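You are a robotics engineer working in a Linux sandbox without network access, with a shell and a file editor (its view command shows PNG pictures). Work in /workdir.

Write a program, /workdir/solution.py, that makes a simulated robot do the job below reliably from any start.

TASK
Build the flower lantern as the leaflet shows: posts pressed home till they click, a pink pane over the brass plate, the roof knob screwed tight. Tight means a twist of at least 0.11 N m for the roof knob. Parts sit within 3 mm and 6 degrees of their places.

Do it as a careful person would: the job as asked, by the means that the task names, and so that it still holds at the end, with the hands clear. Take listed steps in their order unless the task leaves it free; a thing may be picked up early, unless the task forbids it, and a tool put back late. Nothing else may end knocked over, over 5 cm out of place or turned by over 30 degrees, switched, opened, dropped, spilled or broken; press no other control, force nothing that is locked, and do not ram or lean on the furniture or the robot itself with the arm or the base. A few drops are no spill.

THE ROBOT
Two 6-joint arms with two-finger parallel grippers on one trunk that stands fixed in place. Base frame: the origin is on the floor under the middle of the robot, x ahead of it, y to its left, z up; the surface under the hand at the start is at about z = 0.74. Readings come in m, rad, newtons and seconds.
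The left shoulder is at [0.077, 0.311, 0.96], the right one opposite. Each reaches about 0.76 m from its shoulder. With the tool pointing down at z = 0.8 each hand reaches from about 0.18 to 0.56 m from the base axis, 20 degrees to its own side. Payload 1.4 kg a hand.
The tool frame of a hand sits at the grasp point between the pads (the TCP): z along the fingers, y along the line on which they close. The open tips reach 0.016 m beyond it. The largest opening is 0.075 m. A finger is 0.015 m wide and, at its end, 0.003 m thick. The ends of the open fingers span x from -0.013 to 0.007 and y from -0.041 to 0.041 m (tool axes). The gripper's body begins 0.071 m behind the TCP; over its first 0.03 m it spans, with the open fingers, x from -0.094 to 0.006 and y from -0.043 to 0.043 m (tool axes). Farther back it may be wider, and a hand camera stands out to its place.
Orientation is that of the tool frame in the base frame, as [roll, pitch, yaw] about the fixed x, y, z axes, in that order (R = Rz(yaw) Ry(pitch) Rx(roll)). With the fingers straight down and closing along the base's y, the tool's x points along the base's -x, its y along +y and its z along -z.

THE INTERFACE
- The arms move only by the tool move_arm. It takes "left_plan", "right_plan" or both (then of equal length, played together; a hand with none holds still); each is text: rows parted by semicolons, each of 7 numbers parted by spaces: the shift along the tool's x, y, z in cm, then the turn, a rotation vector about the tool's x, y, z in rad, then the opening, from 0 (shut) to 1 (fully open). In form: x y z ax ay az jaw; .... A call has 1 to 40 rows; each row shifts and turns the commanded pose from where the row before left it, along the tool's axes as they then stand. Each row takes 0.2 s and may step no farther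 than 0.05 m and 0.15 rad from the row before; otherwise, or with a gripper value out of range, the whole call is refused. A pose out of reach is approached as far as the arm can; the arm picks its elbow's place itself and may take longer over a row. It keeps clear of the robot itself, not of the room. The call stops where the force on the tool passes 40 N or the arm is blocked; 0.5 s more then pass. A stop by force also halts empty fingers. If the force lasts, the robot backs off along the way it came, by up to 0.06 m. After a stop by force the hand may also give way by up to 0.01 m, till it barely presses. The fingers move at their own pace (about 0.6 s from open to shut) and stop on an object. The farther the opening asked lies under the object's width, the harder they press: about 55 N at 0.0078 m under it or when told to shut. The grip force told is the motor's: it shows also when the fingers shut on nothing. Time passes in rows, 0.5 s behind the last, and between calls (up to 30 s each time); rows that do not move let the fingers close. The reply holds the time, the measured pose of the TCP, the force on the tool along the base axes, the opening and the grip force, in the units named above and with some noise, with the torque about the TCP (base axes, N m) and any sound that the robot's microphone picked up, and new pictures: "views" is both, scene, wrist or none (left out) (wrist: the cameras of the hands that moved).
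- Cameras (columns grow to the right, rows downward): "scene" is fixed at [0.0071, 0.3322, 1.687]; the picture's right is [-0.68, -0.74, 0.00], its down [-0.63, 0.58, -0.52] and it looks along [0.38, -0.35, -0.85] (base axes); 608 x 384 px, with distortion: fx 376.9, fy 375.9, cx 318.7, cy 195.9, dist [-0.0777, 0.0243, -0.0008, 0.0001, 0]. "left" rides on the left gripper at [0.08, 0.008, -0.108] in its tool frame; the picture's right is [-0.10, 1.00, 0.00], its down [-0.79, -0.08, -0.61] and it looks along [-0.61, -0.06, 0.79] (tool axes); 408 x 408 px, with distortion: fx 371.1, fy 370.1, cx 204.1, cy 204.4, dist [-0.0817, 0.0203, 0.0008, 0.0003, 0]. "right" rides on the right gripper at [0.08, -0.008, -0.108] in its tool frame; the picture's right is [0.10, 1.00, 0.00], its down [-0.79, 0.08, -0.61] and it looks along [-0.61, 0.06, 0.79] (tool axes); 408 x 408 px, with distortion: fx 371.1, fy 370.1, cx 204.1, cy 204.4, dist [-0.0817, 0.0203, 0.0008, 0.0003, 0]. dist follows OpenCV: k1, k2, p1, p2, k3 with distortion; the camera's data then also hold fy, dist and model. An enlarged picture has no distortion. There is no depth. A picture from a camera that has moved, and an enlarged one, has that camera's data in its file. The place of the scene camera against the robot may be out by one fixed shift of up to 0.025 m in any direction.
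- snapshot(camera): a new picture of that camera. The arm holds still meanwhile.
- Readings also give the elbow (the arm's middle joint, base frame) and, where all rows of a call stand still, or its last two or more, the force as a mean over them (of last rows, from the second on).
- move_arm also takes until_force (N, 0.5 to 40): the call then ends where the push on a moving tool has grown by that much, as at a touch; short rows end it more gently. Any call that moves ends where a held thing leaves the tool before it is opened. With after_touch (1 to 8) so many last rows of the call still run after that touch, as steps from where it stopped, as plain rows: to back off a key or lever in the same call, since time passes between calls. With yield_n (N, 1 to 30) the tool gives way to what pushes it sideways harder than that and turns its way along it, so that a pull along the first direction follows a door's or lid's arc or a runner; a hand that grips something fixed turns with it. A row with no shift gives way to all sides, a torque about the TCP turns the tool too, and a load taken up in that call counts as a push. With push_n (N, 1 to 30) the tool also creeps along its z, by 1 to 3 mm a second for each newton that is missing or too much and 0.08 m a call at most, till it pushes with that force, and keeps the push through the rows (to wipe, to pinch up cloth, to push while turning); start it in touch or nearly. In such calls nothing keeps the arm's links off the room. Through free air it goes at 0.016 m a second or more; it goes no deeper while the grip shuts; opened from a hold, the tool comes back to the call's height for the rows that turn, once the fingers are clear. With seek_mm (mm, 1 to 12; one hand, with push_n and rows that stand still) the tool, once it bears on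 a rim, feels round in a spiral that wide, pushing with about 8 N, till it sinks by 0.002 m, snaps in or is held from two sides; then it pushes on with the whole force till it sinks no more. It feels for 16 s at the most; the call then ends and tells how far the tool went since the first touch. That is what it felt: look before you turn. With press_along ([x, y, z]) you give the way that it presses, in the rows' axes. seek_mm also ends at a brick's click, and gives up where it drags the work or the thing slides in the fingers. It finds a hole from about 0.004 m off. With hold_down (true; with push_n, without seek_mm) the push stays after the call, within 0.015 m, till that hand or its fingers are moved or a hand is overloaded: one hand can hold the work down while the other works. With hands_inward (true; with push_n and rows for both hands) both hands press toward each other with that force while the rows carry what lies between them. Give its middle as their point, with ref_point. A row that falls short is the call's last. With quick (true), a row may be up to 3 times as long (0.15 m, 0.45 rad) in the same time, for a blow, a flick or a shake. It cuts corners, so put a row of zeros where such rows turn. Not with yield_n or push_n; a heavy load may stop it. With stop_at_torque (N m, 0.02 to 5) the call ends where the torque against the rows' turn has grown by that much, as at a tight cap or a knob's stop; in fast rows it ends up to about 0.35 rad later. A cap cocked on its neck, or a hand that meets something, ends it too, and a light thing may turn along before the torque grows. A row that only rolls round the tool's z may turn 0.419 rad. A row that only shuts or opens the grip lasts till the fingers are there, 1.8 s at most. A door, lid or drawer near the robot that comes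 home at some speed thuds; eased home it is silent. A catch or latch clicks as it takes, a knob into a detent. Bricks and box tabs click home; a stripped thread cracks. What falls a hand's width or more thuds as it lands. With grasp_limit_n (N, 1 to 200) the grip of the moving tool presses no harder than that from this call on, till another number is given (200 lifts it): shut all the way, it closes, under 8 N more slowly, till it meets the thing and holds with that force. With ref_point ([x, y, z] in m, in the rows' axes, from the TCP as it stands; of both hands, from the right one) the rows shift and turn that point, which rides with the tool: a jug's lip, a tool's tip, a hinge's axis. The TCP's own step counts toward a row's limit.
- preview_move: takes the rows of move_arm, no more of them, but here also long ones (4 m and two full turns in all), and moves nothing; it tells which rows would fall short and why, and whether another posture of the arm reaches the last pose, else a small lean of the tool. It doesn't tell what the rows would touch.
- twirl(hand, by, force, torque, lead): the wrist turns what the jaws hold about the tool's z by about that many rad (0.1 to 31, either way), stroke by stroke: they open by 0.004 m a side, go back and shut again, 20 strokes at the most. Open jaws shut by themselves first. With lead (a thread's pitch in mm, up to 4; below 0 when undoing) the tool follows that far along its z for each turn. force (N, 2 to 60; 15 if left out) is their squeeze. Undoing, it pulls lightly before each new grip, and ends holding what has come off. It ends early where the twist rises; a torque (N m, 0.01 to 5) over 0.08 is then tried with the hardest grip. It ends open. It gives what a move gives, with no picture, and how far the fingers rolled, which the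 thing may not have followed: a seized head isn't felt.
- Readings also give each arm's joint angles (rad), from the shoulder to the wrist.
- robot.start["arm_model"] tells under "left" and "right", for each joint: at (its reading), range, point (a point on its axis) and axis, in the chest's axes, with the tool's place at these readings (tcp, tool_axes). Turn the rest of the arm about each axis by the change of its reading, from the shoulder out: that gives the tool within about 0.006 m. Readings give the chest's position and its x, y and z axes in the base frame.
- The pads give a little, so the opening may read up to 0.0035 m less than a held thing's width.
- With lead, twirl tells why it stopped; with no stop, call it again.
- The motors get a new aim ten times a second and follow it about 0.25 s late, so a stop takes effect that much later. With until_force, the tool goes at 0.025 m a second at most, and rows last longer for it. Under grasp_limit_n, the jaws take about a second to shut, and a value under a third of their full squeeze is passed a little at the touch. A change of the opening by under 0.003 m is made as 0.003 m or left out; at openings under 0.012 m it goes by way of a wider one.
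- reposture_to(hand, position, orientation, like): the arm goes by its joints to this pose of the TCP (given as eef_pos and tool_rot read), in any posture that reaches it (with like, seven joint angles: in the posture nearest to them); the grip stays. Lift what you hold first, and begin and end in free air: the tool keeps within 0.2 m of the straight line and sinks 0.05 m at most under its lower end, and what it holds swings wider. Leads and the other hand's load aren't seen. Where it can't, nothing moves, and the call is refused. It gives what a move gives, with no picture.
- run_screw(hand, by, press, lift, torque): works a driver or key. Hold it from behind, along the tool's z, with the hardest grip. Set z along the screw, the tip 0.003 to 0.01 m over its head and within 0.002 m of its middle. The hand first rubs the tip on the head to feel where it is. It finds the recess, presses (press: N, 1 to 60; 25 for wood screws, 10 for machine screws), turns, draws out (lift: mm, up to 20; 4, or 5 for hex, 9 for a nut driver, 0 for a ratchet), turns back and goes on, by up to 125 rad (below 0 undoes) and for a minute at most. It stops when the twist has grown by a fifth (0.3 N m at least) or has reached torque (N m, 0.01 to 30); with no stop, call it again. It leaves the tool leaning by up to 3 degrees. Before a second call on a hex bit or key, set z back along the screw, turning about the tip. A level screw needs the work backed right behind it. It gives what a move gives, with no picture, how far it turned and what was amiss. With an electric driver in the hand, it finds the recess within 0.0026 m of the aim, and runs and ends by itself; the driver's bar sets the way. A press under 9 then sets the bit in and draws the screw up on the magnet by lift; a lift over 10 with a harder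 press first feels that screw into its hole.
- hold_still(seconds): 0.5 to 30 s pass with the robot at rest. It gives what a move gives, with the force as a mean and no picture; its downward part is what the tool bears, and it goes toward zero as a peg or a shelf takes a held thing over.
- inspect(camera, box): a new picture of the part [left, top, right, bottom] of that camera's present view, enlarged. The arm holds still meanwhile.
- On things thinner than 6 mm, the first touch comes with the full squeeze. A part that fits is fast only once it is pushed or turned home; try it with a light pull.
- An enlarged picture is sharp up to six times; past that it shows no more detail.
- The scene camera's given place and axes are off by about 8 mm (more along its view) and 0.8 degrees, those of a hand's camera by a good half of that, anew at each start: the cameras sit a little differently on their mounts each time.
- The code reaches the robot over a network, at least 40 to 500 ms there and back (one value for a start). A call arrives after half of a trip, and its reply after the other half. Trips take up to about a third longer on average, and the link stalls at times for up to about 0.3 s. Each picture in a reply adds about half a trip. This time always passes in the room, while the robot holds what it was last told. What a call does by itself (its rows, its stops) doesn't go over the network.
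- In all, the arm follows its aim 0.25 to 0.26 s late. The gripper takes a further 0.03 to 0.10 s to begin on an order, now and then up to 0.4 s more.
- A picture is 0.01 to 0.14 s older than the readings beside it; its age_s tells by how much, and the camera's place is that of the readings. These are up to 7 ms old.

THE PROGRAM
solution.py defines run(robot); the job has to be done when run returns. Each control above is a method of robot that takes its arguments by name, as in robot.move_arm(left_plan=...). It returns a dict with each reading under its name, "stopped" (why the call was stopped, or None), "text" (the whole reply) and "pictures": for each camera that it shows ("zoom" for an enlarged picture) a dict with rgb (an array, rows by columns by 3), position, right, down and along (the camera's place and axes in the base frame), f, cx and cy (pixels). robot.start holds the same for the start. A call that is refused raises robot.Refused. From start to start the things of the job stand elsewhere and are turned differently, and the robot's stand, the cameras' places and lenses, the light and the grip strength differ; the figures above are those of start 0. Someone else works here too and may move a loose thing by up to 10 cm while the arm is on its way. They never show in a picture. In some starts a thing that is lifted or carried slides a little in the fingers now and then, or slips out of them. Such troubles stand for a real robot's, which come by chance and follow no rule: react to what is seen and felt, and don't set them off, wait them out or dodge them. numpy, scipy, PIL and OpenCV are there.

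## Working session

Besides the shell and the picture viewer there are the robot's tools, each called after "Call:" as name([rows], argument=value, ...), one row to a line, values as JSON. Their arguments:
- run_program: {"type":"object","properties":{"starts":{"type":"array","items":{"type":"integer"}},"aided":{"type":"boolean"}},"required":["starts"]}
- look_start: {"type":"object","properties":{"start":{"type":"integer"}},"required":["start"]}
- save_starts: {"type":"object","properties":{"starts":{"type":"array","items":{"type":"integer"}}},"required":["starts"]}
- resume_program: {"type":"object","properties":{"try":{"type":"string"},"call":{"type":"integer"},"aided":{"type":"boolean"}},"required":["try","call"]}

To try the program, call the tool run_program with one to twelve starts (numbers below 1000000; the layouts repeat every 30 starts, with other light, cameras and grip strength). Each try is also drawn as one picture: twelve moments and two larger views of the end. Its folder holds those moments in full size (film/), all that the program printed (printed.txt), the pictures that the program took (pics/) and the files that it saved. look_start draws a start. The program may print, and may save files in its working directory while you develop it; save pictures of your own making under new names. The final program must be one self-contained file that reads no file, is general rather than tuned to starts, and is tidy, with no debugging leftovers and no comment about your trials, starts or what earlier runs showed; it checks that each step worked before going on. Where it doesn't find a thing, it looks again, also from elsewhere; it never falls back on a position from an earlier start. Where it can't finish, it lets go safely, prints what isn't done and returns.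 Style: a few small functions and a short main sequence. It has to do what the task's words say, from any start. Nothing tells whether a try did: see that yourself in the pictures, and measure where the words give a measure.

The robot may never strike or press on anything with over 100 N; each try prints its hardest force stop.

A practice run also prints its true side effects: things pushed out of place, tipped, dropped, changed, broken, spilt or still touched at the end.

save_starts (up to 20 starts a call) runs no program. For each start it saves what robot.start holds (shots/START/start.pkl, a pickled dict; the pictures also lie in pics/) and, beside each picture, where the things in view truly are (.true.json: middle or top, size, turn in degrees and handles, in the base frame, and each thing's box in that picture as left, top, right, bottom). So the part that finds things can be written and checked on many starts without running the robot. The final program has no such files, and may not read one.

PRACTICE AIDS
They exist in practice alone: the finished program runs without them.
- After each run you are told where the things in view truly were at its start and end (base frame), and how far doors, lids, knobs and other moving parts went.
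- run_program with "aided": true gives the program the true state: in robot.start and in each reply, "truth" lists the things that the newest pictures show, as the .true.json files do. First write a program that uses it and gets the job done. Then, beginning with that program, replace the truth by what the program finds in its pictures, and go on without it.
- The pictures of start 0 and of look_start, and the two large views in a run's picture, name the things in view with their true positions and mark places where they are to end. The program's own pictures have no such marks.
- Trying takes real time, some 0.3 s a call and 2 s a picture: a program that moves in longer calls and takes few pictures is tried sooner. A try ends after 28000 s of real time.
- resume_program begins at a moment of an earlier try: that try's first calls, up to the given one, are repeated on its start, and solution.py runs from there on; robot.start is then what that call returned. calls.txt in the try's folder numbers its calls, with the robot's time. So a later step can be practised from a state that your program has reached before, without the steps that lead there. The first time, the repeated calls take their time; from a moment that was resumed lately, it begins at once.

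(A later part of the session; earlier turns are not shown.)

```bash
cd /workdir; cp solution_060.py solution.py; cat src/l_find.py src/n_job.py
```

```text
# ---------------------------------------------------------------- finding the parts

# Places from which to look: the hand's x, y and z on the board, and its heading.
LOOKOUTS = [(-0.06, 0.1, 0.21, 0), (-0.06, 0.3, 0.21, 0), (-0.14, 0.38, 0.22, 0), (-0.21, 0.3, 0.23, 0),
            (-0.14, 0.2, 0.22, 0), (-0.21, 0.1, 0.23, 0), (-0.14, 0.01, 0.22, 0)]
MORE_LOOKOUTS = [(-0.02, 0.02, 0.17, 0), (-0.02, 0.2, 0.17, 0), (-0.1, 0.42, 0.2, -25), (-0.18, 0.3, 0.18, -30),
                 (-0.18, 0.1, 0.18, 30)]
ROUNDS = [([], 0.35), (LOOKOUTS, 0.2), (MORE_LOOKOUTS, 0.1)]
AREA = np.array([[-0.236, -0.48], [0.19, 0.48]])
LEANS = np.array([pose()] + [pose(R=turn(angle * DEG * np.r_[way, 0])) for angle in (5, 10, 17, 26, 38, 50)
                            for way in ROUND[::2]])


def travel(world, arm, goal):
    """Takes the hand to the goal, with the other arm out of the way."""
    for other in world.arms:
        home = other.calibration.robot_on_board @ other.home
        if other is not arm and span(other.T, home) > 0.05:
            other.go(*route(world, other, home))
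    if arm.go(*route(world, arm, goal)):
        near = [part for part in world.loose if part in world.things() and math.dist(part.T[:3, 3], arm.T[:3, 3]) < 0.25]
        raise Trouble(f"the {arm.side} arm was stopped on its way", *(part for part in near if not part.holder))


def look_from(world, arm, poses):
    """A list with the picture from the first of the poses that the hand can get to, or an empty one."""
    goal = next((T for T in poses if within_reach(world, arm, T) and room(world, T, OPEN) > 0.02), None)
    with suppress(NoWay):
        if goal is not None:
            arm.jaw = OPEN
            travel(world, arm, goal)
            view, = world.look(arm).views
            view.local, view.holder = view.T, None
            return [view]
    return []


def look_round(world, lookouts):
    """Pictures from those lookouts, on either side of the board, that a hand can get to."""
    views = []
    for side in (1, -1):
        for x, y, z, yaw in lookouts:
            poses = (hand_pose([x, side * y, z + up], side * yaw * DEG, tilt * DEG)
                     for up in (0, 0.04) for tilt in range(0, 30, 5))
            for arm in free_arms(world, side * (y + 0.1))[:1]:
                views += look_from(world, arm, poses)
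    return views


def in_sight(world, arm, T, part):
    """Whether other things leave most of the part open to the camera of a hand at pose T."""
    others = world.things(*world.with_load(part))
    return hidden((T @ arm.mount)[:3, 3], apply(part.T, part.shape.middle), others).mean() < 0.5


def look_closely(world, part, count):
    """Up to so many pictures of the part, from different sides."""
    views, middle = [], apply(part.T, part.centre)
    middle[2] = max(apply(thing.T, thing.centre)[2] for thing in world.with_load(part))
    for arm in free_arms(world, middle[1]):
        for swing in np.array([0, 65, -65, 115, -115, 30, -30]) * DEG:
            poses = (hand_pose(middle, bearing(arm, part.T) + swing, tilt * DEG) @ pose(-far * EZ)
                     for far in (0.1, 0.12, 0.15, 0.19) for tilt in (20, 5, 35, -10))
            if len(views) < count:
                views += look_from(world, arm, (T for T in poses if T[2, 3] > 0.105 and in_sight(world, arm, T, part)))
    return views


def resting(part, posture, xs, ys, things):
    """The poses in which the part, put down in that posture at each x and y, comes to rest on the things.

    It stays level where its middle is borne, and elsewhere leans so that its middle comes lowest.
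    """
    points, step = apply(posture, part.shape.middle), xs[1] - xs[0]
    rim = int(np.linalg.norm(points, axis=1).max() / step) + 1
    wider = [axis[0] + step * np.arange(-rim, len(axis) + rim) for axis in (xs, ys)]
    table = np.stack(np.meshgrid(*wider, [-MAT_THICK], indexing="ij"), -1)
    ground = relief(1000 * EZ, table.reshape(-1, 3), things).reshape(table.shape[:2]).astype(np.float32)
    lifts = np.full((len(LEANS), len(xs), len(ys)), -1, np.float32)
    for lift, lean in zip(lifts, LEANS):
        leaning = apply(lean, points)
        leaning = leaning[np.argsort(-leaning[:, 2])]
        underside = dict(zip(map(tuple, (leaning[:, :2] / step).round().astype(int) + rim), leaning[:, 2].tolist()))
        for (i, j), z in underside.items():
            np.maximum(lift, ground[i:i + len(xs), j:j + len(ys)] - z, out=lift)
    middles = [apply(lean @ posture, part.centre)[2] + 3 * MM * lean_of(lean) for lean in LEANS]
    lowest = (lifts.T + middles).T.argmin(0) * (ground[rim:-rim, rim:-rim] < lifts[0] - MM)
    poses = (LEANS @ posture)[lowest]
    poses[..., :3, 3] += np.dstack([*np.meshgrid(xs, ys, indexing="ij"), np.take_along_axis(lifts, lowest[None], 0)[0]])
    return poses.reshape(-1, 4, 4)


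def likely_poses(world, views, part, tip, area, count):
    """The places in an area at which the part, tipped over by about that much, best explains the pictures' edges.

    Each is a score with the poses there and round about.
    """
    posture, known = part.tipped(tip), world.things(part)
    turns, size = 1 if tip == 90 else max(part.turns, 4), np.abs(apply(posture, part.shape.middle)[:, :2]).max()
    step, found = 0.007 if size > 0.04 else 0.004, []
    xs, ys = (np.arange(*ends, step) for ends in area.T)
    about = round(0.007 / step) * np.array([0, 1, -1, len(ys), -len(ys), len(ys) + 1, len(ys) - 1, 1 - len(ys), -1 - len(ys)])
    fields, tints = [edge_field(view, step / 0.0027, known) for view in views], []
    for view in views if part.tint is not None else []:
        bare = (view.heights([world.room, *known]) < 0).astype(np.float32)
        tints.append(cv2.GaussianBlur(np.dstack([view.tinted(part.tint) * bare, bare]), (0, 0), 8))
    for yaw in [0] if turns > 4 else np.arange(-np.pi / turns, np.pi / turns, 0.007 / size):
        level = upright(0, 0, 0, yaw) @ posture
        poses = resting(part, level, xs, ys, known)
        middles, edges, tinted = poses[:, :3] @ np.r_[part.centre, 1], *np.zeros((2, 2, len(poses)))
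        for view, field, tint in zip_longest(views, fields, tints):
            pixels = view.project(middles)
            seen = np.flatnonzero(view.inside(pixels, -20))
            edges[:, seen] += edge_scores(view, field, part.shape, poses[seen], 150)
            if tint is not None:
                tinted += tint[tuple(np.clip(pixels.astype(int), 0, view.size - 1).T[::-1])].T * view.inside(pixels)
        raised = np.clip((middles[:, 2] - apply(level, part.centre)[2]) / 0.02, 0, 1)
        scores = edges[0] / (edges[1] + 20) + 0.5 * tinted[0] / (tinted[1] + 1) - 0.25 * raised
        scores -= 0.15 * np.arccos(np.minimum(poses[:, 2, :3] @ level[2, :3], 1))
        found += [(scores[i], poses.take(i + about, 0, mode="clip")) for i in np.argsort(-scores)[:200]]
    best = []
    for score, poses in sorted(found, key=lambda entry: -entry[0]):
        if len(best) < count and all(math.dist(poses[0, :3, 3], others[0, :3, 3]) > 0.02 for _, others in best):
            best.append((score, poses))
    return best


def spun(part, place, tip, handicap):
    """Guesses for the part on a level place, tipped over by that much and turned every way."""
    part.local = part.tipped(tip)
    angles = np.arange(0, 360 if tip % 180 else 360 / part.turns, 15) * DEG
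    return [(place @ upright(0, 0, 0, angle) @ part.local, part.doubt([3, 3, 1], 3, 8), 7, handicap) for angle in angles]


def wedged(part, seat):
    """Guesses for a part that is stuck askew in its seat."""
    part.holder, part.local = seat.holder, seat.local
    return [(moved(seat.local, part.width / 2 * np.sin(lean) * EZ) @ pose(R=turn(lean * np.r_[way, 0])),
             part.doubt(3, 5, 3), 9, 0.05) for lean in (10 * DEG, 20 * DEG) for way in ROUND[::2]]


def locate(world, views, part, seats):
    """Gives the part the pose that the pictures bear out best, on one of the seats or anywhere else.

    Returns its lead over the best pose elsewhere, and over the best in another posture.
    """
    def apart(T, other):
        return math.dist(apply(T, part.centre), apply(other, part.centre))

    def weigh(rough, guesses, holder=None):
        tried.append((rough, world.settle(views, part, guesses) + 0.03 * bool(holder), part.T, holder))

    tried = [(0.7, 0, pose([1, 1, 1]), None)]
    tips = {0: 0} | {tip: handicap * (0.4 if part.found_again else 1) for tip, handicap in part.tips.items()}
    for seat in seats:
        part.holder, part.local = seat.holder, seat.local
        guesses = [(moved(seat.local, rise * EZ), part.doubt(2, 2, 3), 6, 0) for rise in np.arange(0, seat.depth + MM, 4 * MM)]
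        weigh(0.5, guesses + part.nearby(), seat.holder)
        if (part.fitted or part is world.base) and tried[-1][1] > 0.6:
            return 1, 1
        if part.fitted:
            weigh(0.5, wedged(part, seat), seat.holder)
    for tip in [tip for tip in tips if tip % 90 == 0]:
        rough, fine, T, _ = max(tried, key=lambda entry: sum(entry[:2]))
        area = apply(T, part.centre)[:2] + [[-0.02], [0.02]] if rough + fine > 1.25 else AREA
        part.holder = part.local = None
        for rough, poses in likely_poses(world, views, part, tip, area, 4 if area is AREA else 1):
            part.local = poses[0]
            weigh(rough, [(T, part.doubt([4, 4, 1.5], 4, 5), radius, tips[tip] + 0.2 * abs(lean_of(T) - tip * DEG))
                          for T in poses for radius in (4, 9)])
    _, _, T, holder = max(tried[1:], key=lambda entry: sum(entry[:2]))
    ground = upright(*apply(T, part.centre)[:2], apply(T, part.shape.middle)[:, 2].min())
    for tip, rise in [(tip, 0) for tip in tips if tip % 180] + [(0, 0), (0, part.seat.depth)] * bool(holder):
        weigh(0, spun(part, moved(ground, rise * EZ), tip, tips[tip]), holder)
    rated = [(fine + max(rough for rough, _, other, _ in tried if apart(T, other) < 0.015), T, holder)
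             for _, fine, T, holder in tried]
    best, part.local, holder = max(rated[1:], key=lambda entry: entry[0])
    elsewhere = [score for score, T, _ in rated if apart(T, part.T) > 0.03]
    otherwise = [score for score, T, _ in rated if lean_of(inv(T) @ part.T) > 45 * DEG]
    part.hand_to(holder)
    return best - max(elsewhere), best - max([0, *otherwise])


def search(world, parts, rounds):
    """Looks for the parts, round by round; each round gives lookouts, and the lead that a find then needs."""
    views, missing = [], list(parts)
    for lookouts, enough in rounds:
        views += look_round(world, lookouts) if missing else []
        for part in list(missing):
            believed = Seat(part.local, part.holder)
            seats = [seat for seat in (believed, part.origin, part.seat)
                     if seat.local is not None and math.dist(seat.T[:2, 3], believed.T[:2, 3]) < 0.1]
            lead, clear = locate(world, views, part, seats) if lookouts else (0, 0)
            for _ in range(1 if lookouts else 2):
                if lead < 0.25 or clear < 0.15 or not on_mat(apply(part.T, part.shape.middle)).all():
                    views += look_closely(world, part, 3)
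                    lead, clear = locate(world, views, part, seats)
            if lead > enough:
                missing.remove(part)
            else:
                part.local, part.holder = believed.local, believed.holder
    for part in missing:
        if part.local is None:
            raise Trouble(f"the {part.name} was not found")
    return views


def showing(world, views, tint, part, points):
    """How much of the tint the views show at those points of the part (mm)."""
    points = apply(part.T, np.array(points) * MM)
    return np.concatenate([[0], *(view.at(view.tinted(tint), points, world.things()) for view in views)]).mean()


def survey(world):
    """Finds the parts, and sorts the panes so that the pink ones go over the brass plate and across from it."""
    world.find_board()
    views = search(world, [world.base, world.roof, world.frame, world.candle, world.cup, world.knob], ROUNDS[1:])
    faces = [[x, y, z] for x in (-28, 28) for y in (-2, 2) for z in (40, 60, 80)]
    pink = sorted(world.panes, key=lambda pane: showing(world, views, PINK, pane, faces))[2:]
    plate = np.array([[-66.5, y, z] for y in (-12, 0, 12) for z in (9, 15)])
    brass = [showing(world, views, BRASS, world.base, plate @ turn(k * np.pi / 2 * EZ)) for k in range(4)]
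    pairs = [[pane for pane in world.panes if (pane in pink) == wanted] for wanted in (True, False)]
    if max(brass[1::2]) > max(0.3, *brass[::2]):
        pairs.reverse()
    world.panes = [pane for pair in zip(*pairs) for pane in pair]


# ---------------------------------------------------------------- the job

def lay_knob_ready(world, site):
    """Stands the knob where the lantern will neither be in its way nor hide it."""
    def suits(place, apart=0.195):
        return abs(place[1] - site[1]) > apart and place[0] < -0.04

    if not (suits(world.knob.T[:2, 3], 0.15) and lean_of(world.knob.T) < 20 * DEG):
        set_aside(world, world.knob, site - [0, 0.2], suits)


def fit_cup_and_candle(world):
    put_in(world, world.cup, Seat(upright(0, 0, DECK), world.base, 6))
    put_in(world, world.candle, Seat(upright(0, 0, 4 * MM), world.cup, 16))


def bring_base_near(world):
    if world.base.found_again:  # a fall or a push may have upset what it bears
        recover(world, {world.cup, world.candle})
    seat = choose_site(world)
    site = seat.T[:2, 3]
    for part in (world.roof, world.frame):
        if not vacant(world, site, 0.078, world.things(part)):
            set_aside(world, part, part.T[:2, 3], lambda place: np.abs(place - site).max() > 0.17)
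    lay_knob_ready(world, site)
    put_in(world, world.base, seat, rise=0.012)
    lay_knob_ready(world, site)


def fit_posts(world):
    for post, (x, y) in zip(world.posts, [(1, -1), (1, 1), (-1, -1), (-1, 1)]):
        seat = Seat(upright(x * PITCH, y * PITCH, 14 * MM), world.base, 10)
        put_in(world, post, seat, rise=0.025)
        if not post.clicked:
            press_home(world, post, seat)


def fit_panes(world):
    for pane, (x, y) in zip(world.panes, [(1, 0), (0, 1), (-1, 0), (0, -1)]):
        seat = Seat(upright(x * PITCH, y * PITCH, DECK, x * np.pi / 2), world.base, 98, top=108, bite=5)
        put_in(world, pane, seat, rise=0.03)


def fit_frame_and_roof(world):
    lay_knob_ready(world, world.base.T[:2, 3])
    put_in(world, world.frame, Seat(upright(0, 0, 124 * MM), world.base, 8))
    put_in(world, world.roof, Seat(upright(0, 0, 4 * MM), world.frame, 7))


def fit_knob(world):
    seat = Seat(upright(0, 0, 61.6 * MM), world.roof, 8.4, bite=1.2, swing=95 * DEG)
    world.knob.seat = seat
    screw_on(world, seat)


def stand_clear(world, arm):
    """Puts down what the hand still holds, and takes it out of the way."""
    if arm.held:
        with suppress(Trouble):
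            set_aside(world, arm.held, arm.T[:2, 3])
    if part := arm.held:
        arm.go(moved(arm.T, -arm.T[2, 3] * EZ), until_force=8)
        let_go(arm)
        draw_back(world, arm, part)
    if arm.located:
        arm.go(*route(world, arm, arm.calibration.robot_on_board @ arm.home))


STEPS = {"finding the parts": survey, "cup and candle": fit_cup_and_candle, "setting the base near": bring_base_near,
         "posts": fit_posts, "panes": fit_panes, "frame and roof": fit_frame_and_roof, "knob": fit_knob}


def run(robot):
    world, left = World(robot), list(STEPS)
    try:
        for name, step in STEPS.items():
            insist(world, step)
            left.remove(name)
        print("The lantern is built.")
    except Exception as trouble:
        print(f"Stopped, as {trouble}. Not done: {', '.join(left)}.")
    for arm in sorted(world.arms, key=lambda arm: not arm.held):
        with suppress(Trouble, robot.Refused):
            stand_clear(world, arm)
```

```bash
cd /workdir; cat src/m_handle.py
```

```text
# ---------------------------------------------------------------- handling

LEAD = 1 * MM / (2 * np.pi)  # how far the knob sinks for each radian
SNUG, TIGHT = 0.14, 0.21  # twists on the knob, in N m


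def pick(world, arm, part, grasp, rise):
    """Looks at the part from close by, takes it and lifts it, unless the hand turns out to have no way in."""
    opening = min(part.width + GAP, OPEN)
    level = (lean_of(part.T) < 5 * DEG and abs(part.T[2, 3]) < 2 * MM
             and vacant(world, part.T[:2, 3], part.width / 2, world.with_load(part)))
    for _ in range(3):
        way_in, before = approach(world, arm, part.T @ grasp, opening, part, part.T), part.local
        if way_in is None:
            return False
        views = [] if in_sight(world, arm, way_in, part) else look_closely(world, part, 1)
        arm.jaw = opening
        travel(world, arm, way_in)
        if world.settle(views + world.look(arm).views, part, part.nearby(level)) < (0.3 if part.found_again else 0.5):
            part.local = before
            raise Trouble(f"the {part.name} is not where it was", part)
        if span(before, part.local) < 6 * MM:
            break
    arm.go(moved(part.T @ grasp, 2 * MM * EZ), stride=0.012)
    arm.steer(part.T @ grasp, within=0.7 * MM)
    arm.grip(0)
    if abs(arm.opening - part.width + 1.2 * MM) > min(3.5 * MM, 0.4 * part.width):
        raise Trouble(f"the {part.name} was not caught", part)
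    views, arm.held = world.look(arm).views, part
    part.hand_to(arm)
    centred = moved(part.local, -(part.local @ grasp)[1, 3] * EY)
    world.settle(views, part, [(centred, in_hand(arm, 0.7, 1.5, 1), 8, 0)])
    part.gripped = part.local
    lift(world, arm, part.T[2, 3] + rise)
    return True


def lift(world, arm, height):
    """Draws the held part straight up to that height; one that comes out of a rack has to be seen there."""
    for _ in range(3):
        if arm.held.T[2, 3] < height - 6 * MM:
            arm.go(moved(arm.T, (height - arm.held.T[2, 3]) * EZ), stride=0.015)
            if arm.held in world.posts + world.panes:
                follow_hold(world, arm, arm.view(), carried=True)


def in_hand(arm, down, ahead, pitch):
    """The covariance of the held part's pose, if it may have slid down or ahead, or pitched between the pads."""
    pads = inv(arm.held.T) @ pose(apply(arm.T, 8 * MM * EZ), turn(heading(arm.T) * EZ))
    R, p = pads[:3, :3], pads[:3, 3]
    J = np.block([[R, np.cross(p, R.T).T], [np.zeros((3, 3)), R]]) * spread([ahead, 0.3, down], [0.3, pitch, 0.3])
    return J @ J.T


def follow_hold(world, arm, view, carried):
    """Corrects the held part's pose if the picture shows that it has slid or pitched between the fingers."""
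    part, before, tried = arm.held, arm.held.local, []
    play, cost = (in_hand(arm, 1, 1.2, 0.6), 0.6) if carried else (in_hand(arm, 0.5, 0.3, 0.2), 3.5)
    guesses = [(moved(before, -slide * MM * arm.T[2, :3]), play, (6, 2.5), min(1, abs(slide) / 3) * (cost + (slide < 0)))
               for slide in np.arange(-3, 19, 1.5)]
    guesses += [(part.gripped, play, (6, 2.5), cost + 1)]
    guesses += [(before, in_hand(arm, size, size / 2, size), (4 * size, 6, 2.5), 4.5 if pressing(arm) else 8) for size in (4, 10)]
    for part.local, doubt, radii, handicap in guesses:
        fit = Fit({part: doubt}, world.things()).refine([view], world.with_load(part), radii)
        tried.append((max(fit.evidence(), 0) - handicap, part.local))
    part.local = max(tried, key=lambda entry: entry[0])[1]


def in_view(world, view, part):
    return len(view.visible(part, world.things())) > 15


def shiftable(world, view, seat):
    """How far the lantern, and the part that the seat is on, may have shifted, so far as the view can tell."""
    free = {part: part.doubt([0.5, 0.5, 0.1], 0.05, 0.5) for part in seat.chain()[1:2]}
    free |= {world.base: world.base.doubt([1, 1, 0.01], 0.01, 1)}
    return {part: doubt * (1 if in_view(world, view, part) else 0.02) for part, doubt in free.items()}


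def watch(world, arm, seat, close=False, carried=False):
    """Measures the held part against the lantern."""
    part, view = arm.held, arm.view()
    follow_hold(world, arm, view, carried)
    free = shiftable(world, view, seat) | {part: in_hand(arm, 0.3, 0.05, 0.3)}
    fit, base = world.look(arm, free, part if close else None, radius=8, view=view), world.base
    if close and seat.holder is base and in_view(world, view, base):
        shifts = [(moved(base.local, 1.5 * MM * np.r_[way, 0]), free[base], 3, 0.03) for way in ROUND[::4]]
        world.settle(fit.views, base, [(base.local, free[base], 3, 0), *shifts])
    return fit


def offset(part, seat):
    """How far the part's foot is beside its place, at the worst, and how high above it."""
    off = apply(part.T, part.foot) - apply(part.nearest_turn(seat.T), part.foot)
    return np.abs(off[:, :2] @ seat.T[:2, :2]).max(), off[:, 2].mean()


def over(arm, seat, height):
    """The hand's pose that holds its part at that height over the seat."""
    return moved(arm.held.nearest_turn(seat.T), height * EZ) @ inv(arm.held.local)


def align(world, arm, seat):
    """Brings the part's foot just over the mouth of its seat; it stays above the seat's top till it is nearly in line."""
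    part = arm.held
    for slack in np.linspace(0.6, 1.1, 5) * MM:
        height = (seat.depth if offset(part, seat)[0] < 2 * MM else seat.top) + 2.5 * MM
        arm.steer(over(arm, seat, height), apply(part.local, part.foot))
        watch(world, arm, seat, close=True)
        beside, above = offset(part, seat)
        if beside < slack and 1 * MM < above - seat.depth < 7 * MM:
            return


def push_down(arm, force, seconds, **options):
    way = arm.reading_for(moved(arm.T, -0.02 * EZ))[:3, 3] - arm.reading[:3, 3]
    arm.send(arm.still(round(seconds / 0.2)), push_n=force, press_along=list(unit(way) @ arm.reading[:3, :3]), **options)


def pressing(arm):
    return arm.force[2] > 4.5


def lift_out(world, arm, seat, what_happened):
    """Lifts the part clear of its seat, and returns the trouble that it had there."""
    arm.go(over(arm, seat, seat.top + 8 * MM), stride=0.012)
    return Trouble(f"the {arm.held.name} {what_happened}", world.base, seat.holder, arm.held)


def enter(world, arm, seat):
    """Gets the part's foot into the mouth of its seat. Where it meets the rim, that tells how far off the foot is."""
    part = arm.held
    for attempt in range(5):
        align(world, arm, seat)
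        for _ in range(3):
            push_down(arm, 5, 1, **{"seek_mm": 4} if attempt and part not in world.panes else {})
            if pressing(arm) or part.clicked or 15 * MM < offset(part, seat)[1] < seat.depth - seat.bite - 2 * MM:
                break
        watch(world, arm, seat)
        above = offset(part, seat)[1] - seat.depth
        if above < -seat.bite or part.clicked:
            return
        if pressing(arm) and above < 4 * MM:
            sight = apply(part.T, part.foot).mean(0) - (arm.T @ arm.mount)[:3, 3]
            part.local = inv(arm.T) @ moved(part.T, -(above + 0.5 * MM) / sight[2] * sight)
        ease(arm)
        arm.go(moved(arm.T, 3 * MM * EZ))
    raise lift_out(world, arm, seat, "did not go into its place")


def sink(world, arm, seat):
    """Lowers the part in its guides till it stands."""
    part = arm.held
    for force in (5, 5, 5, 5, 8, 8):
        beside, height = offset(part, seat)
        if height > 15 * MM and arm.force[2] > 12:
            raise lift_out(world, arm, seat, "jammed on its way down")
        elif height > 15 * MM:
            arm.steer(over(arm, seat, max(height - 30 * MM, 8 * MM)), within=0.8 * MM)
            watch(world, arm, seat)
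        elif part.clicked or height < 4 * MM and (pressing(arm) or beside > 4 * MM):
            return
        elif height < -10 * MM and seat.depth:
            raise lift_out(world, arm, seat, "found nothing to stand on")
        else:
            push_down(arm, force, 0.8 + (max(height, 0) if seat.depth else abs(height)) / 0.008)
    if seat.depth and not part.clicked and offset(part, seat)[1] > max(4 * MM, seat.depth - 2 * seat.bite):
        raise lift_out(world, arm, seat, "stuck in the mouth of its place")


def ease(arm):
    """Takes the pressure off."""
    for _ in range(4):
        if arm.force[2] > 3.5:
            arm.go(moved(arm.T, (arm.force[2] - 1) / 3000 * EZ))


def draw_back(world, arm, part):
    back = approach(world, arm, arm.T, arm.jaw, part, part.T)
    arm.go(moved(arm.T, -0.04 * arm.T[:3, 2]) if back is None else back, stride=0.012)


def let_go(arm):
    ease(arm)
    arm.grip(arm.forget().width + GAP)


def release(world, arm, seat):
    """Lets go, draws back, and sees how the part stands. One that has clicked is in its place."""
    part = arm.held
    let_go(arm)
    draw_back(world, arm, part)
    view = arm.view()
    world.look(arm, shiftable(world, view, seat), radius=8, view=view)
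    part.hand_to(seat.holder)
    beside = inv(seat.T) @ part.T
    level = seat.local @ upright(*beside[:2, 3], 0, yaw_of(beside))
    proud = 1 if part in world.posts else 0.1
    guesses = [(level, part.doubt([2, 2, proud], 0.1, 2), 12, 0), (part.local, part.doubt(3, 3, 3), 12, 0.12)]
    if part.clicked:
        world.settle([view], part, [(seat.local, part.doubt(0.3, 0.1, 0.3), 4, 0)])
        part.local = part.local if in_place(part, seat) else seat.local
    elif world.settle([view], part, guesses if lean_of(seat.T) < 10 * DEG else part.nearby()) < 0.35:
        raise Trouble(f"the {part.name} is not where it was put", *world.with_load(part))


def press_home(world, post, seat):
    """Takes the post anew with the wrist straight above it, and pushes harder and harder till it clicks."""
    arm, grasp, _, _ = next_move(world, post, seat, 0, holds([[42], [56], [72]], [15, 10, 20]))
    if arm.held or pick(world, arm, post, grasp, 0):
        start = arm.T
        for force in (8, 12, 16, 20, 25, 30):
            if not post.clicked and math.dist(arm.T[:2, 3], start[:2, 3]) < 4 * MM:
                push_down(arm, force, 1)
        release(world, arm, seat)
    if not post.clicked:
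        raise Trouble("a post did not click", post)


def carry(world, part, seat, rise=0.02, last_holds=None):
    """Brings the part to just above its seat, putting it down on the way if need be; returns the arm that holds it."""
    for _ in range(7):
        arm, grasp, target, goal = next_move(world, part, seat, rise, last_holds or part.holds)
        if arm.held or pick(world, arm, part, grasp, rise):
            travel(world, arm, moved(goal, (target.top + 8 * MM) * EZ) @ inv(part.local))
            fit = watch(world, arm, target, carried=True)
            for under in target.chain()[1:]:
                if fit.support(under)[1] > 40 and fit.share(under) < (0.15 if under.found_again else 0.3):
                    raise Trouble(f"the {under.name} is not where it was", world.base, under)
            if target is seat:
                return arm
            set_down(world, arm, target)
    raise Trouble(f"the {part.name} could not be brought to its place", part)


def set_down(world, arm, seat):
    """Puts the held part into its seat; on the mat it is righted again if the touch has pushed the hand aside."""
    if seat.depth:
        enter(world, arm, seat)
        sink(world, arm, seat)
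    else:
        arm.steer(over(arm, seat, 3 * MM), within=1.5 * MM)
        sink(world, arm, seat)
        arm.held.local = inv(arm.T) @ moved(arm.held.T, -offset(arm.held, seat)[1] * EZ)
        arm.steer(over(arm, seat, MM), within=2 * MM)
    release(world, arm, seat)


def roll(arm, knob, angle, step, **options):
    """Turns the hand about the knob's axis, following its thread; tells whether the twist stopped that."""
    axis, before = pose(knob.T[:3, 3]), swing_of(arm, arm.T)
    goals = [axis @ upright(0, 0, LEAD * a, a) @ inv(axis) @ arm.T
             for a in np.linspace(0, angle, 2 + int(abs(angle) / step))[1:]]
    stopped = arm.go(*goals, **options)
    if arm.jaw == 0:
        knob.local = moved(knob.local, LEAD * (swing_of(arm, arm.T) - before) * EZ)
    return "torque" in (stopped or "")


def regrip(world, arm, knob, seat):
    """Opens, turns back, looks at the knob on its stud and takes it anew; returns the gap under it."""
    arm.grip(knob.width + GAP)
    roll(arm, knob, seat.swing - swing_of(arm, arm.T), 10 * DEG)
    view = arm.view()
    free = shiftable(world, view, seat) | {world.roof: world.roof.doubt([0.5, 0.5, 0.1], 0.05, 2)}
    fit = world.look(arm, free | {knob: knob.doubt([0.1, 0.1, 0.5], 0.01, 0)}, view=view)
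    if min(fit.share(knob), fit.share(world.roof)) < 0.4:
        raise Trouble("the knob or the roof has come out of its place", world.base, world.roof, knob)
    return knob.local[2, 3] - seat.local[2, 3]


def put_on_stud(world, arm, seat, grasp):
    """Sees how the knob sits in the fingers, now that it shows against the roof, and stands it on its stud."""
    knob = arm.held
    knob.local = pose(inv(grasp)[:3, 3], knob.local[:3, :3])
    guesses = [(moved(knob.local, [ahead * MM, 0, down * MM]), in_hand(arm, 2, 2, 0.5), 6, 0.004 * np.hypot(ahead, down))
               for ahead in range(-9, 10, 3) for down in range(0, 16, 3)]
    world.settle([arm.view()], knob, guesses)
    enter(world, arm, seat)
    if offset(knob, seat)[1] < 3 * MM:
        raise lift_out(world, arm, seat, "missed its stud")


def screw_on(world, seat):
    """Stands the knob on its stud and turns it, stroke by stroke, till it is down and a fresh grip finds it tight."""
    knob, grasp, down = world.knob, holds([[12]], [0])[0], False
    if knob.holder not in world.arms and math.dist(knob.T[:3, 3], seat.T[:3, 3]) < 10 * MM:
        arm = next_move(world, knob, seat, 0, [grasp])[0]
        if not pick(world, arm, knob, inv(knob.T) @ upright(*knob.T[:3, 3], bearing(arm, knob.T) + seat.swing) @ grasp, 0):
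            raise NoWay("no hand can get at the knob", knob)
    else:
        arm = carry(world, knob, seat, last_holds=[grasp])
        put_on_stud(world, arm, seat, grasp)
    arm.held, knob.holder, knob.local = None, seat.holder, moved(seat.local, offset(knob, seat)[1] * EZ)
    for _ in range(22):
        if down:
            arm.go(moved(arm.T, -1.5 * MM * EZ))
            stopped = roll(arm, knob, -30 * DEG, 1.5 * DEG, stop_at_torque=TIGHT)
        else:
            stopped = roll(arm, knob, -seat.swing - swing_of(arm, arm.T), 10 * DEG, stop_at_torque=SNUG)
        gap = regrip(world, arm, knob, seat)
        if down and stopped and gap < 0.7 * MM:
            return draw_back(world, arm, knob)
        down = stopped and gap < 1.2 * MM
        arm.steer(upright(*knob.T[:3, 3], bearing(arm, knob.T) + seat.swing) @ grasp, within=0.6 * MM)
        arm.grip(0)
    raise Trouble("the knob is not tight", knob)


def in_place(part, seat):
    miss = inv(part.nearest_turn(seat.T)) @ part.T
    within, sunk = (3.5 * MM, 2 * MM) if seat.holder else (10 * MM, 5 * MM)
    return (not isinstance(part.holder, Arm) and np.linalg.norm(miss[:3, 3]) < within and miss[2, 3] > -sunk
            and np.linalg.norm(turn_vector(miss)) < 5 * DEG)


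def in_the_way(world, part, seat):
    """The other parts that a hand holds, or that lie loose where this one has to go."""
    points = apply(seat.T, part.shape.middle)
    return [other for other in world.things(world.board, part, *seat.chain())
            if other.holder in world.arms or not other.holder and clearance(points, np.zeros(len(points)), [other]) < 0]


def put_in(world, part, seat, rise=0.02):
    """Puts the part on its seat, unless it is there, and sees that it is."""
    part.seat = seat
    if not in_place(part, seat):
        for other in in_the_way(world, part, seat):
            set_aside(world, other, other.T[:2, 3])
        set_down(world, carry(world, part, seat, rise, part.fitting), seat)
    if not in_place(part, seat):
        if part is world.roof:  # it hides the frame, which may be what is amiss
            set_aside(world, part, part.T[:2, 3])
        raise Trouble(f"the {part.name} does not sit in its place", part, seat.holder)
    part.hand_to(seat.holder)
    part.fitted = bool(seat.holder)


def set_aside(world, part, near, suits=lambda place: True):
    """Stands the part on a free place that suits, if an arm can get at it."""
    for place in [place for place in free_places(world, part, near, 0.015) if suits(place)][:9:2]:
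        with suppress(NoWay):
            seat = Seat(upright(*place), play=8)
            return set_down(world, carry(world, part, seat), seat)


def recover(world, doubted):
    """Finds the parts that are in doubt, and puts back those that have come out of their places in the lantern.

    One that a hand still holds is put down, to be taken anew.
    """
    held = [part for part in doubted if part.holder in world.arms]
    lying = [part for part in world.things() if part in doubted and part not in held]
    for part in lying:
        part.found_again = True
    for arm in free_arms(world, 0):
        for part in [part for part in lying if math.dist(arm.T[:3, 3], apply(part.T, part.centre)) < 0.07][:1]:
            arm.grip(max(part.width + GAP, arm.jaw))
            draw_back(world, arm, part)
    search(world, lying, ROUNDS)
    for part in held:
        if part not in world.panes:
            set_aside(world, part, part.T[:2, 3])
            search(world, [] if part.holder else [part], ROUNDS)
    for part in lying + held:
        if part.fitted:
            put_in(world, part, part.seat)


def insist(world, step):
    """Takes the step; after a trouble, it looks anew and tries again."""
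    troubles, doubted = [], set()
    while True:
        try:
            recover(world, doubted & set(world.things()))
            doubted.clear()
            return step(world)
        except Trouble as trouble:
            troubles.append(str(trouble))
            if troubles.count(str(trouble)) > 3 or len(troubles) > 9:
                raise
            doubted.update(trouble.parts)
            print(f"Trying again, as {trouble}.")
```

```bash
cd /workdir; cat src/h_parts.py src/i_world.py; cat dev/common.py
```

```text
# ---------------------------------------------------------------- the parts

# Tints, as weights of the logarithms of red, green and blue.
BROWN, WHITE, PINK, BRASS = np.array([[1, -1.5, 0.5], [0, 0, 0.4], [1, -1, 0], [0, 1, -1]])
TILTS = (10, 0, 20, 30, -10, 40, -20, 50, -30, 60, 70)


def hold(tilt, height, x=0, y=0, yaw=0, reach=7):
    """The hand's pose on a part, with the fingertips reaching beyond a point of it (mm and degrees)."""
    return hand_pose(np.array([x, y, height]) * MM, yaw * DEG, tilt * DEG) @ pose((reach - 16) * MM * EZ)


def holds(places, tilts=TILTS):
    """Holds at each tilt and place: how low on the part the fingertips come, then x, y and yaw."""
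    return [hold(tilt, lowest + 7 * (np.cos(tilt * DEG) + abs(np.sin(tilt * DEG))), *place)
            for tilt in tilts for lowest, *place in places]


def tipping_holds(height):
    """Holds with which a part can be laid down or stood up."""
    return [hold(tilt, height, reach=reach) for reach in (8, 4)
            for tilt in (-40, 50, -50, 40, -130, 140, -140, 130, -80, 100, -170)]


class Part(Thing):
    """A part of the kit. It looks the same after each of `turns` equal turns about its upright.

    Its body is `width` wide between the fingers and `height` high; its `foot` points go into its seat first (mm).
    `tips` maps the angles at which it can rest tipped over to how much better it must fit them than upright.
    It is fitted with those of its holds that are tilted little, since a tilted wrist gives way under a push.
    """

    def __init__(self, name, shape, turns, width, height, holds, tipping=(), tips=(), foot=((0, 0, 0),), local=None,
                 tint=None):
        super().__init__(shape, local, name=name)
        self.turns, self.width, self.centre, self.foot = turns, width * MM, height / 2 * MM * EZ, np.array(foot) * MM
        self.holds, self.tipping, self.tips, self.tint = holds, list(tipping), dict(tips), tint
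        self.fitting = [grasp for grasp in holds if np.pi - lean_of(grasp) < 35 * DEG]
        self.clicked = self.fitted = self.found_again = False
        self.origin = self.seat = Seat(local)
        self.gripped = None

    def turned(self, T):
        return [T @ upright(0, 0, 0, 2 * np.pi * k / self.turns) for k in range(self.turns)]

    def nearest_turn(self, T, like=None):
        """Of the poses that look like T, the one that is turned most like the part, or like another pose."""
        yaw = yaw_of(inv(T) @ (self.T if like is None else like))
        return T @ upright(0, 0, 0, yaw if self.turns > 4 else yaw - wrap(yaw, 2 * np.pi / self.turns))

    def tipped(self, degrees):
        """Its pose when it is tipped over by that much, resting on a level with its middle over the origin."""
        T = pose(R=turn(degrees * DEG * EY))
        return moved(T, -np.r_[apply(T, self.centre)[:2], apply(T, self.shape.middle)[:, 2].min()])

    def doubt(self, shift, lean, twist):
        """The covariance of its pose if it may have shifted along the board's axes, leant and turned (mm, degrees)."""
        idle = self.turns > 4 and abs(self.T[2, 2]) > 0.8
        J = block_diag(*[self.T[:3, :3].T] * 2) * spread(shift, [lean, lean, 0.01 if idle else twist])
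        return J @ J.T

    def nearby(self, level=False):
        """Guesses for its pose, if it may have shifted and, unless it stands level on the mat, leant a little."""
        local = upright(*self.T[:2, 3], 0, yaw_of(self.T)) if level else self.local
        shifts, doubt = np.r_[[[0, 0]], 3.5 * ROUND[::6], 8 * ROUND[::4]] * MM, self.doubt([3, 3, 0.5], 0.3 if level else 1.5, 3)
        leaning = [(local @ pose(R=turn(lean * DEG * EX)), doubt, 6, 0.02) for lean in (-2.5, 2.5) if not level]
        return [(moved(local, [x, y, 0]), doubt, 12, 4 * np.hypot(x, y)) for x, y in shifts] + leaning

    def hand_to(self, holder):
        self.local, self.holder = inv(holder.T) @ self.T if holder else self.T, holder


class Seat(Thing):
    """A part's place, on another part or on the board, into which it goes down by `depth` (lengths in mm).

    The part is clear of all round it at the height `top`, and surely in the seat's mouth once it is `bite` deep.
    The hand should come to it turned by `swing` from the way that its arm points, and reach `play` beyond it.
    """

    def __init__(self, local, holder=None, depth=0, top=0, bite=2.5, swing=0, play=0):
        super().__init__(None, local, holder)
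        self.depth, self.top, self.bite = depth * MM, max(top, depth) * MM, bite * MM
        self.swing, self.play = swing, play * MM


def kit():
    posts = [Part("post", post_shape(), 4, 20, 110, holds([[56], [42], [72]]), tipping_holds(64), {90: 0.05},
                  local=upright(0.06, 0.15 + 0.06 * k)) for k in range(4)]
    panes = [Part("pane", pane_shape(), 2, 3, 98, holds([[70, -8], [58, -18], [78], [82, 10]]),
                  foot=[[38, 0, 0], [-38, 0, 0]], local=upright(0.043, -0.15 - 0.06 * k)) for k in range(4)]
    base = Part("base", base_shape(), 1, 56, 24, holds([[25.5, 0, 0, yaw] for yaw in (0, 30, -30, 60, -60)]), local=np.eye(4))
    cup = Part("cup", cup_shape(), 24, 44, 20, holds([[8]]), tipping_holds(10), {90: 0.15, 180: 0.25})
    candle = Part("candle", candle_shape(), 24, 36, 44, holds([[21]]), tipping_holds(30), {90: 0.05}, tint=WHITE)
    frame = Part("frame", frame_shape(), 4, 29, 11, holds([[2, 0, 46.4], [2, 0, -46.4]]), foot=[[45, 45, 0], [45, -45, 0]])
    roof = Part("roof", roof_shape(), 4, 28, 62, holds([[44, 0, 0, yaw] for yaw in (0, 30, -30)]))
    knob = Part("knob", knob_shape(), 24, 28, 28, holds([[10]]), tipping_holds(18), {64: 0.15, 90: 0.15, 180: 0.06},
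                tint=BROWN)
    return posts, panes, [base, cup, candle, frame, roof, knob]


def on_mat(points):
    return (np.abs(np.asarray(points)[..., :2] - MAT_MIDDLE) < MAT_HALF).all(-1)


# ---------------------------------------------------------------- knowing where things are

class World:
    """What is known of the board, the parts and the arms."""

    def __init__(self, robot):
        self.board, self.room = Thing(board_shape(), np.eye(4), name="board"), Thing(room_shape(), np.eye(4))
        self.stand = Thing(stand_shape(), np.eye(4))
        self.arms = [Arm(robot, "left"), Arm(robot, "right")]
        self.posts, self.panes, self.loose = kit()
        self.base, self.cup, self.candle, self.frame, self.roof, self.knob = self.loose

    def things(self, *but):
        parts = [part for part in self.loose + self.posts + self.panes if all(node.local is not None for node in part.chain())]
        return [thing for thing in [self.board, *parts] if thing not in but]

    def with_load(self, *holders):
        """The parts among the holders, and those that ride on them."""
        return [thing for thing in self.things() if any(node in holders for node in thing.chain())]

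    def marks(self, *parts):
        """What tells where the parts are: they and their load, but not a candle that stands loose in its cup."""
        return [thing for thing in self.with_load(*parts) if thing in parts or thing is not self.candle]

    def place_over_grid(self, arm, view, doubt):
        """Places the hand by the mat's lines; of the whole squares that may be, it takes those that suit the picture."""
        expected, over_grid = arm.local, pose_over_grid(view)
        if over_grid is None:
            return False
        first = over_grid @ inv(arm.mount)
        shifts = np.array([[i, j, 0] for i in range(-7, 8) for j in range(-18, 19)]) * GRID
        astray = step_of(inv(expected) @ first) + np.c_[shifts @ expected[:3, :3], np.zeros_like(shifts)]
        strain = (astray @ np.linalg.inv(doubt + np.diag(spread(2, 0.5) ** 2)) * astray).sum(1)
        shifts, arm.local = shifts[strain < min(strain.min() + 16, 50)], first
        lead, known = 50 if len(shifts) > 30 else 25, self.things()
        if len(shifts) > 5:
            field, slides = edge_field(view), np.array([pose(-shift) for shift in shifts])
            agreeing, counted = sum(edge_scores(view, field, thing.shape, slides @ thing.T, 1500) for thing in known)
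            shifts = shifts[np.argsort(0.3 * counted - agreeing)[:5]]
        tried = []
        for shift in shifts:
            arm.local = moved(first, shift)
            hits, sought = Fit({arm: spread(8, 2)}, known).refine([view], known, (4, 2.5)).support(*known)
            tried.append((hits - 0.4 * sought, arm.local))
        tried.sort(key=lambda entry: -entry[0])
        rivals = [score + lead for score, T in tried if np.linalg.norm(T[:3, 3] - tried[0][1][:3, 3]) > 0.01]
        found = bool(tried) and tried[0][0] > max([20] + rivals)
        arm.local = tried[0][1] if found else expected
        return found

    def look(self, arm, parts=None, close=None, radius=12, view=None):
        """Takes a picture, and enlarged ones of the foot of `close`, and fits the hand and the given parts to them.

        `parts` maps each to how far it may be off. The fit's `anchored` tells whether the board was seen.
        """
        view, parts, doubt = view or arm.view(), parts or {}, arm.doubt()
        sought, fit = self.marks(*parts), Fit({arm: doubt} | parts, self.things())
        fit.anchored = (np.diag(doubt) < spread(3, 0.9) ** 2).all() or self.place_over_grid(arm, view, doubt)
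        if fit.anchored:
            fit.refine([view], [self.board], (8, 4, 2))
            fit.anchored = fit.support(self.board)[0] >= 12 and fit.share(self.board) > 0.4
        if not fit.anchored:
            fit.undo()
        anchors = [self.board] * int(fit.anchored)
        if parts:
            fit.refine([view], sought, np.geomspace(radius, 2.5, 3), anchors)
        closer = arm.close_views(view, apply(close.T, close.foot)) if close else []
        if closer:
            fit.refine([view, *closer], [*sought, *anchors], (5, 3))
        if fit.anchored or self.base in parts and fit.share(self.base) > 0.4:
            arm.learn(fit)
        fit.views = [view, *closer]
        return fit

    def stands_out(self, tints, part):
        """A bonus, from -0.15 to 0.15, for as much of the part as shows its tint in the views."""
        middle, disc = apply(part.T, part.centre), part.width / 2 * np.r_[0.45 * ROUND, 0.8 * ROUND]
        values = [view.at(tint, middle + disc @ view.T[:3, :2].T, self.things(part)) for view, tint in tints.items()]
        return 0.3 * (np.concatenate([[0.5], *values]).mean() - 0.5)

    def settle(self, views, part, guesses):
        """Fits the part from each guess (pose, doubt, search radius, handicap); keeps the best and returns its score."""
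        tried, tints = [], {view: view.tinted(part.tint) for view in views if part.tint is not None}
        for part.local, doubt, radius, handicap in guesses:
            fit = Fit({part: doubt}, self.things()).refine(views, self.marks(part), np.geomspace(radius, 2.5, 3))
            tried.append((fit.share(*self.marks(part)) + self.stands_out(tints, part) - handicap, part.local))
        score, part.local = max(tried, key=lambda entry: entry[0])
        return score

    def find_board(self):
        """Each hand looks over the middle of the table till it knows where it is on the board."""
        knowing = None
        for arm in self.arms:
            arm.go_by_readings(arm.home)
        for across, yaw in ((0.1, 0), (0.04, -12), (0.2, 0), (0.06, 15)):
            for arm in self.arms:
                if arm.located:
                    continue
                arm.go_by_readings(hand_pose([0.28, arm.sign * across, 0.96], arm.sign * yaw * DEG, -5 * DEG))
                picture = arm.picture()
                if knowing:
                    arm.calibration.adopt_board(knowing.calibration)
                    arm.read(arm.reply)
                arm.located = arm.fit_mount(picture) and self.look(arm, view=View(picture, arm.mount, arm)).anchored
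                knowing = arm if arm.located else knowing
                arm.go_by_readings(arm.home)
        if not all(arm.located for arm in self.arms):
            raise Trouble("the work board was not found")
import sys,pickle,glob,json,time
sys.path.insert(0,'/workdir/dev')
for f in sorted(glob.glob('/workdir/src/*.py')): exec(compile(open(f).read(),f,'exec'))
from mont import mont
from scipy.optimize import linprog
exec(open("/workdir/dev/atrest.py").read())
np.set_printoptions(precision=2,suppress=True,linewidth=200)
def campose(p):
    u,_,v=np.linalg.svd(np.c_[p['right'],p['down'],p['along']]); return pose(p['position'],u@v)
def load(run): return {n:(p,a) for n,p,a in pickle.load(open(f'/workdir/runs/{run}/log.pkl','rb'))}
def rectify(v,x0,x1,y0,y1,z=0,res=1.0):
    X,Y=np.meshgrid(np.arange(x1,x0,-res),np.arange(y1,y0,-res),indexing='ij')
    px=v.project(np.dstack([X,Y,np.full_like(X,z)])*MM)
    return (v.colours(px)*v.inside(px)[...,None]).astype(np.uint8)[...,::-1]
def gam(rgb): return (255*(np.asarray(rgb)/255.)**0.6).astype(np.uint8)
def draw(fit,view,k=2,things=None):
    im=cv2.resize(gam(view.rgb)[...,::-1],None,fx=k,fy=k,interpolation=cv2.INTER_CUBIC).copy()
    for e in fit.edges:
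        if e.view is not view: continue
        s=e.thing.shape
        a,b=(view.project(apply(e.thing.T,s.middle[e.index]+t*s.half[e.index])) for t in(-.5,.5))
        for p,q,m in zip(a,b,e.miss):
            c=(0,255,0) if abs(m)<1 else (0,0,255) if np.isfinite(m) else (255,128,0)
            cv2.line(im,tuple((((p+.5)*k-.5)*16).astype(int)),tuple((((q+.5)*k-.5)*16).astype(int)),c,1,cv2.LINE_AA,4)
    return im
def records(run):
    out=[]
    with open(glob.glob(f'/workdir/runs/{run}*/rec.pkl')[0],'rb') as f:
        while True:
            try: out.append(pickle.load(f))
            except Exception: return out
def unpack(d):
    d=dict(d); d['pictures']={c:{**p,'rgb':cv2.imdecode(p['rgb'],1)} for c,p in d['pictures'].items()}; return d
class Diverged(BaseException): pass
class Replay:
    class Refused(Exception): pass
    def __init__(self,run): self.rec=records(run); self.start=unpack(self.rec[0][2]); self.n=0
    def __getattr__(self,name):
        def call(**kw):
            self.n+=1
            if self.n>=len(self.rec) or self.rec[self.n][0]!=name: raise Diverged(self.n,name)
            return unpack(self.rec[self.n][2])
        return call
import os
_src=open('/workdir/dev/dbg.py').read()
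for _a,_b in (('def f1','def truths'),('def overlay','_states = open'),('def read_states','def resumed'),('def seat_err','def tilt_of')): exec(_src[_src.index(_a):_src.index(_b)])
def tilt_of(T): return np.arctan2(-T[2, 0], -T[2, 2]) / DEG
def offline(run, call=None):
    """World at a checkpoint of a run; the robot replays the calls that follow."""
    run=os.path.basename(glob.glob(f'/workdir/runs/{run}*')[0])
    R=Replay(run); n,tag,st=[s for s in read_states(run) if call is None or s[0]<=call][-1]
    W=World(R); load_state(W,st); R.n=n
    for a in W.arms: a.read([r[2] for r in R.rec[:n+1] if 'left_opening' in r[2]][-1])
    return W,R
```

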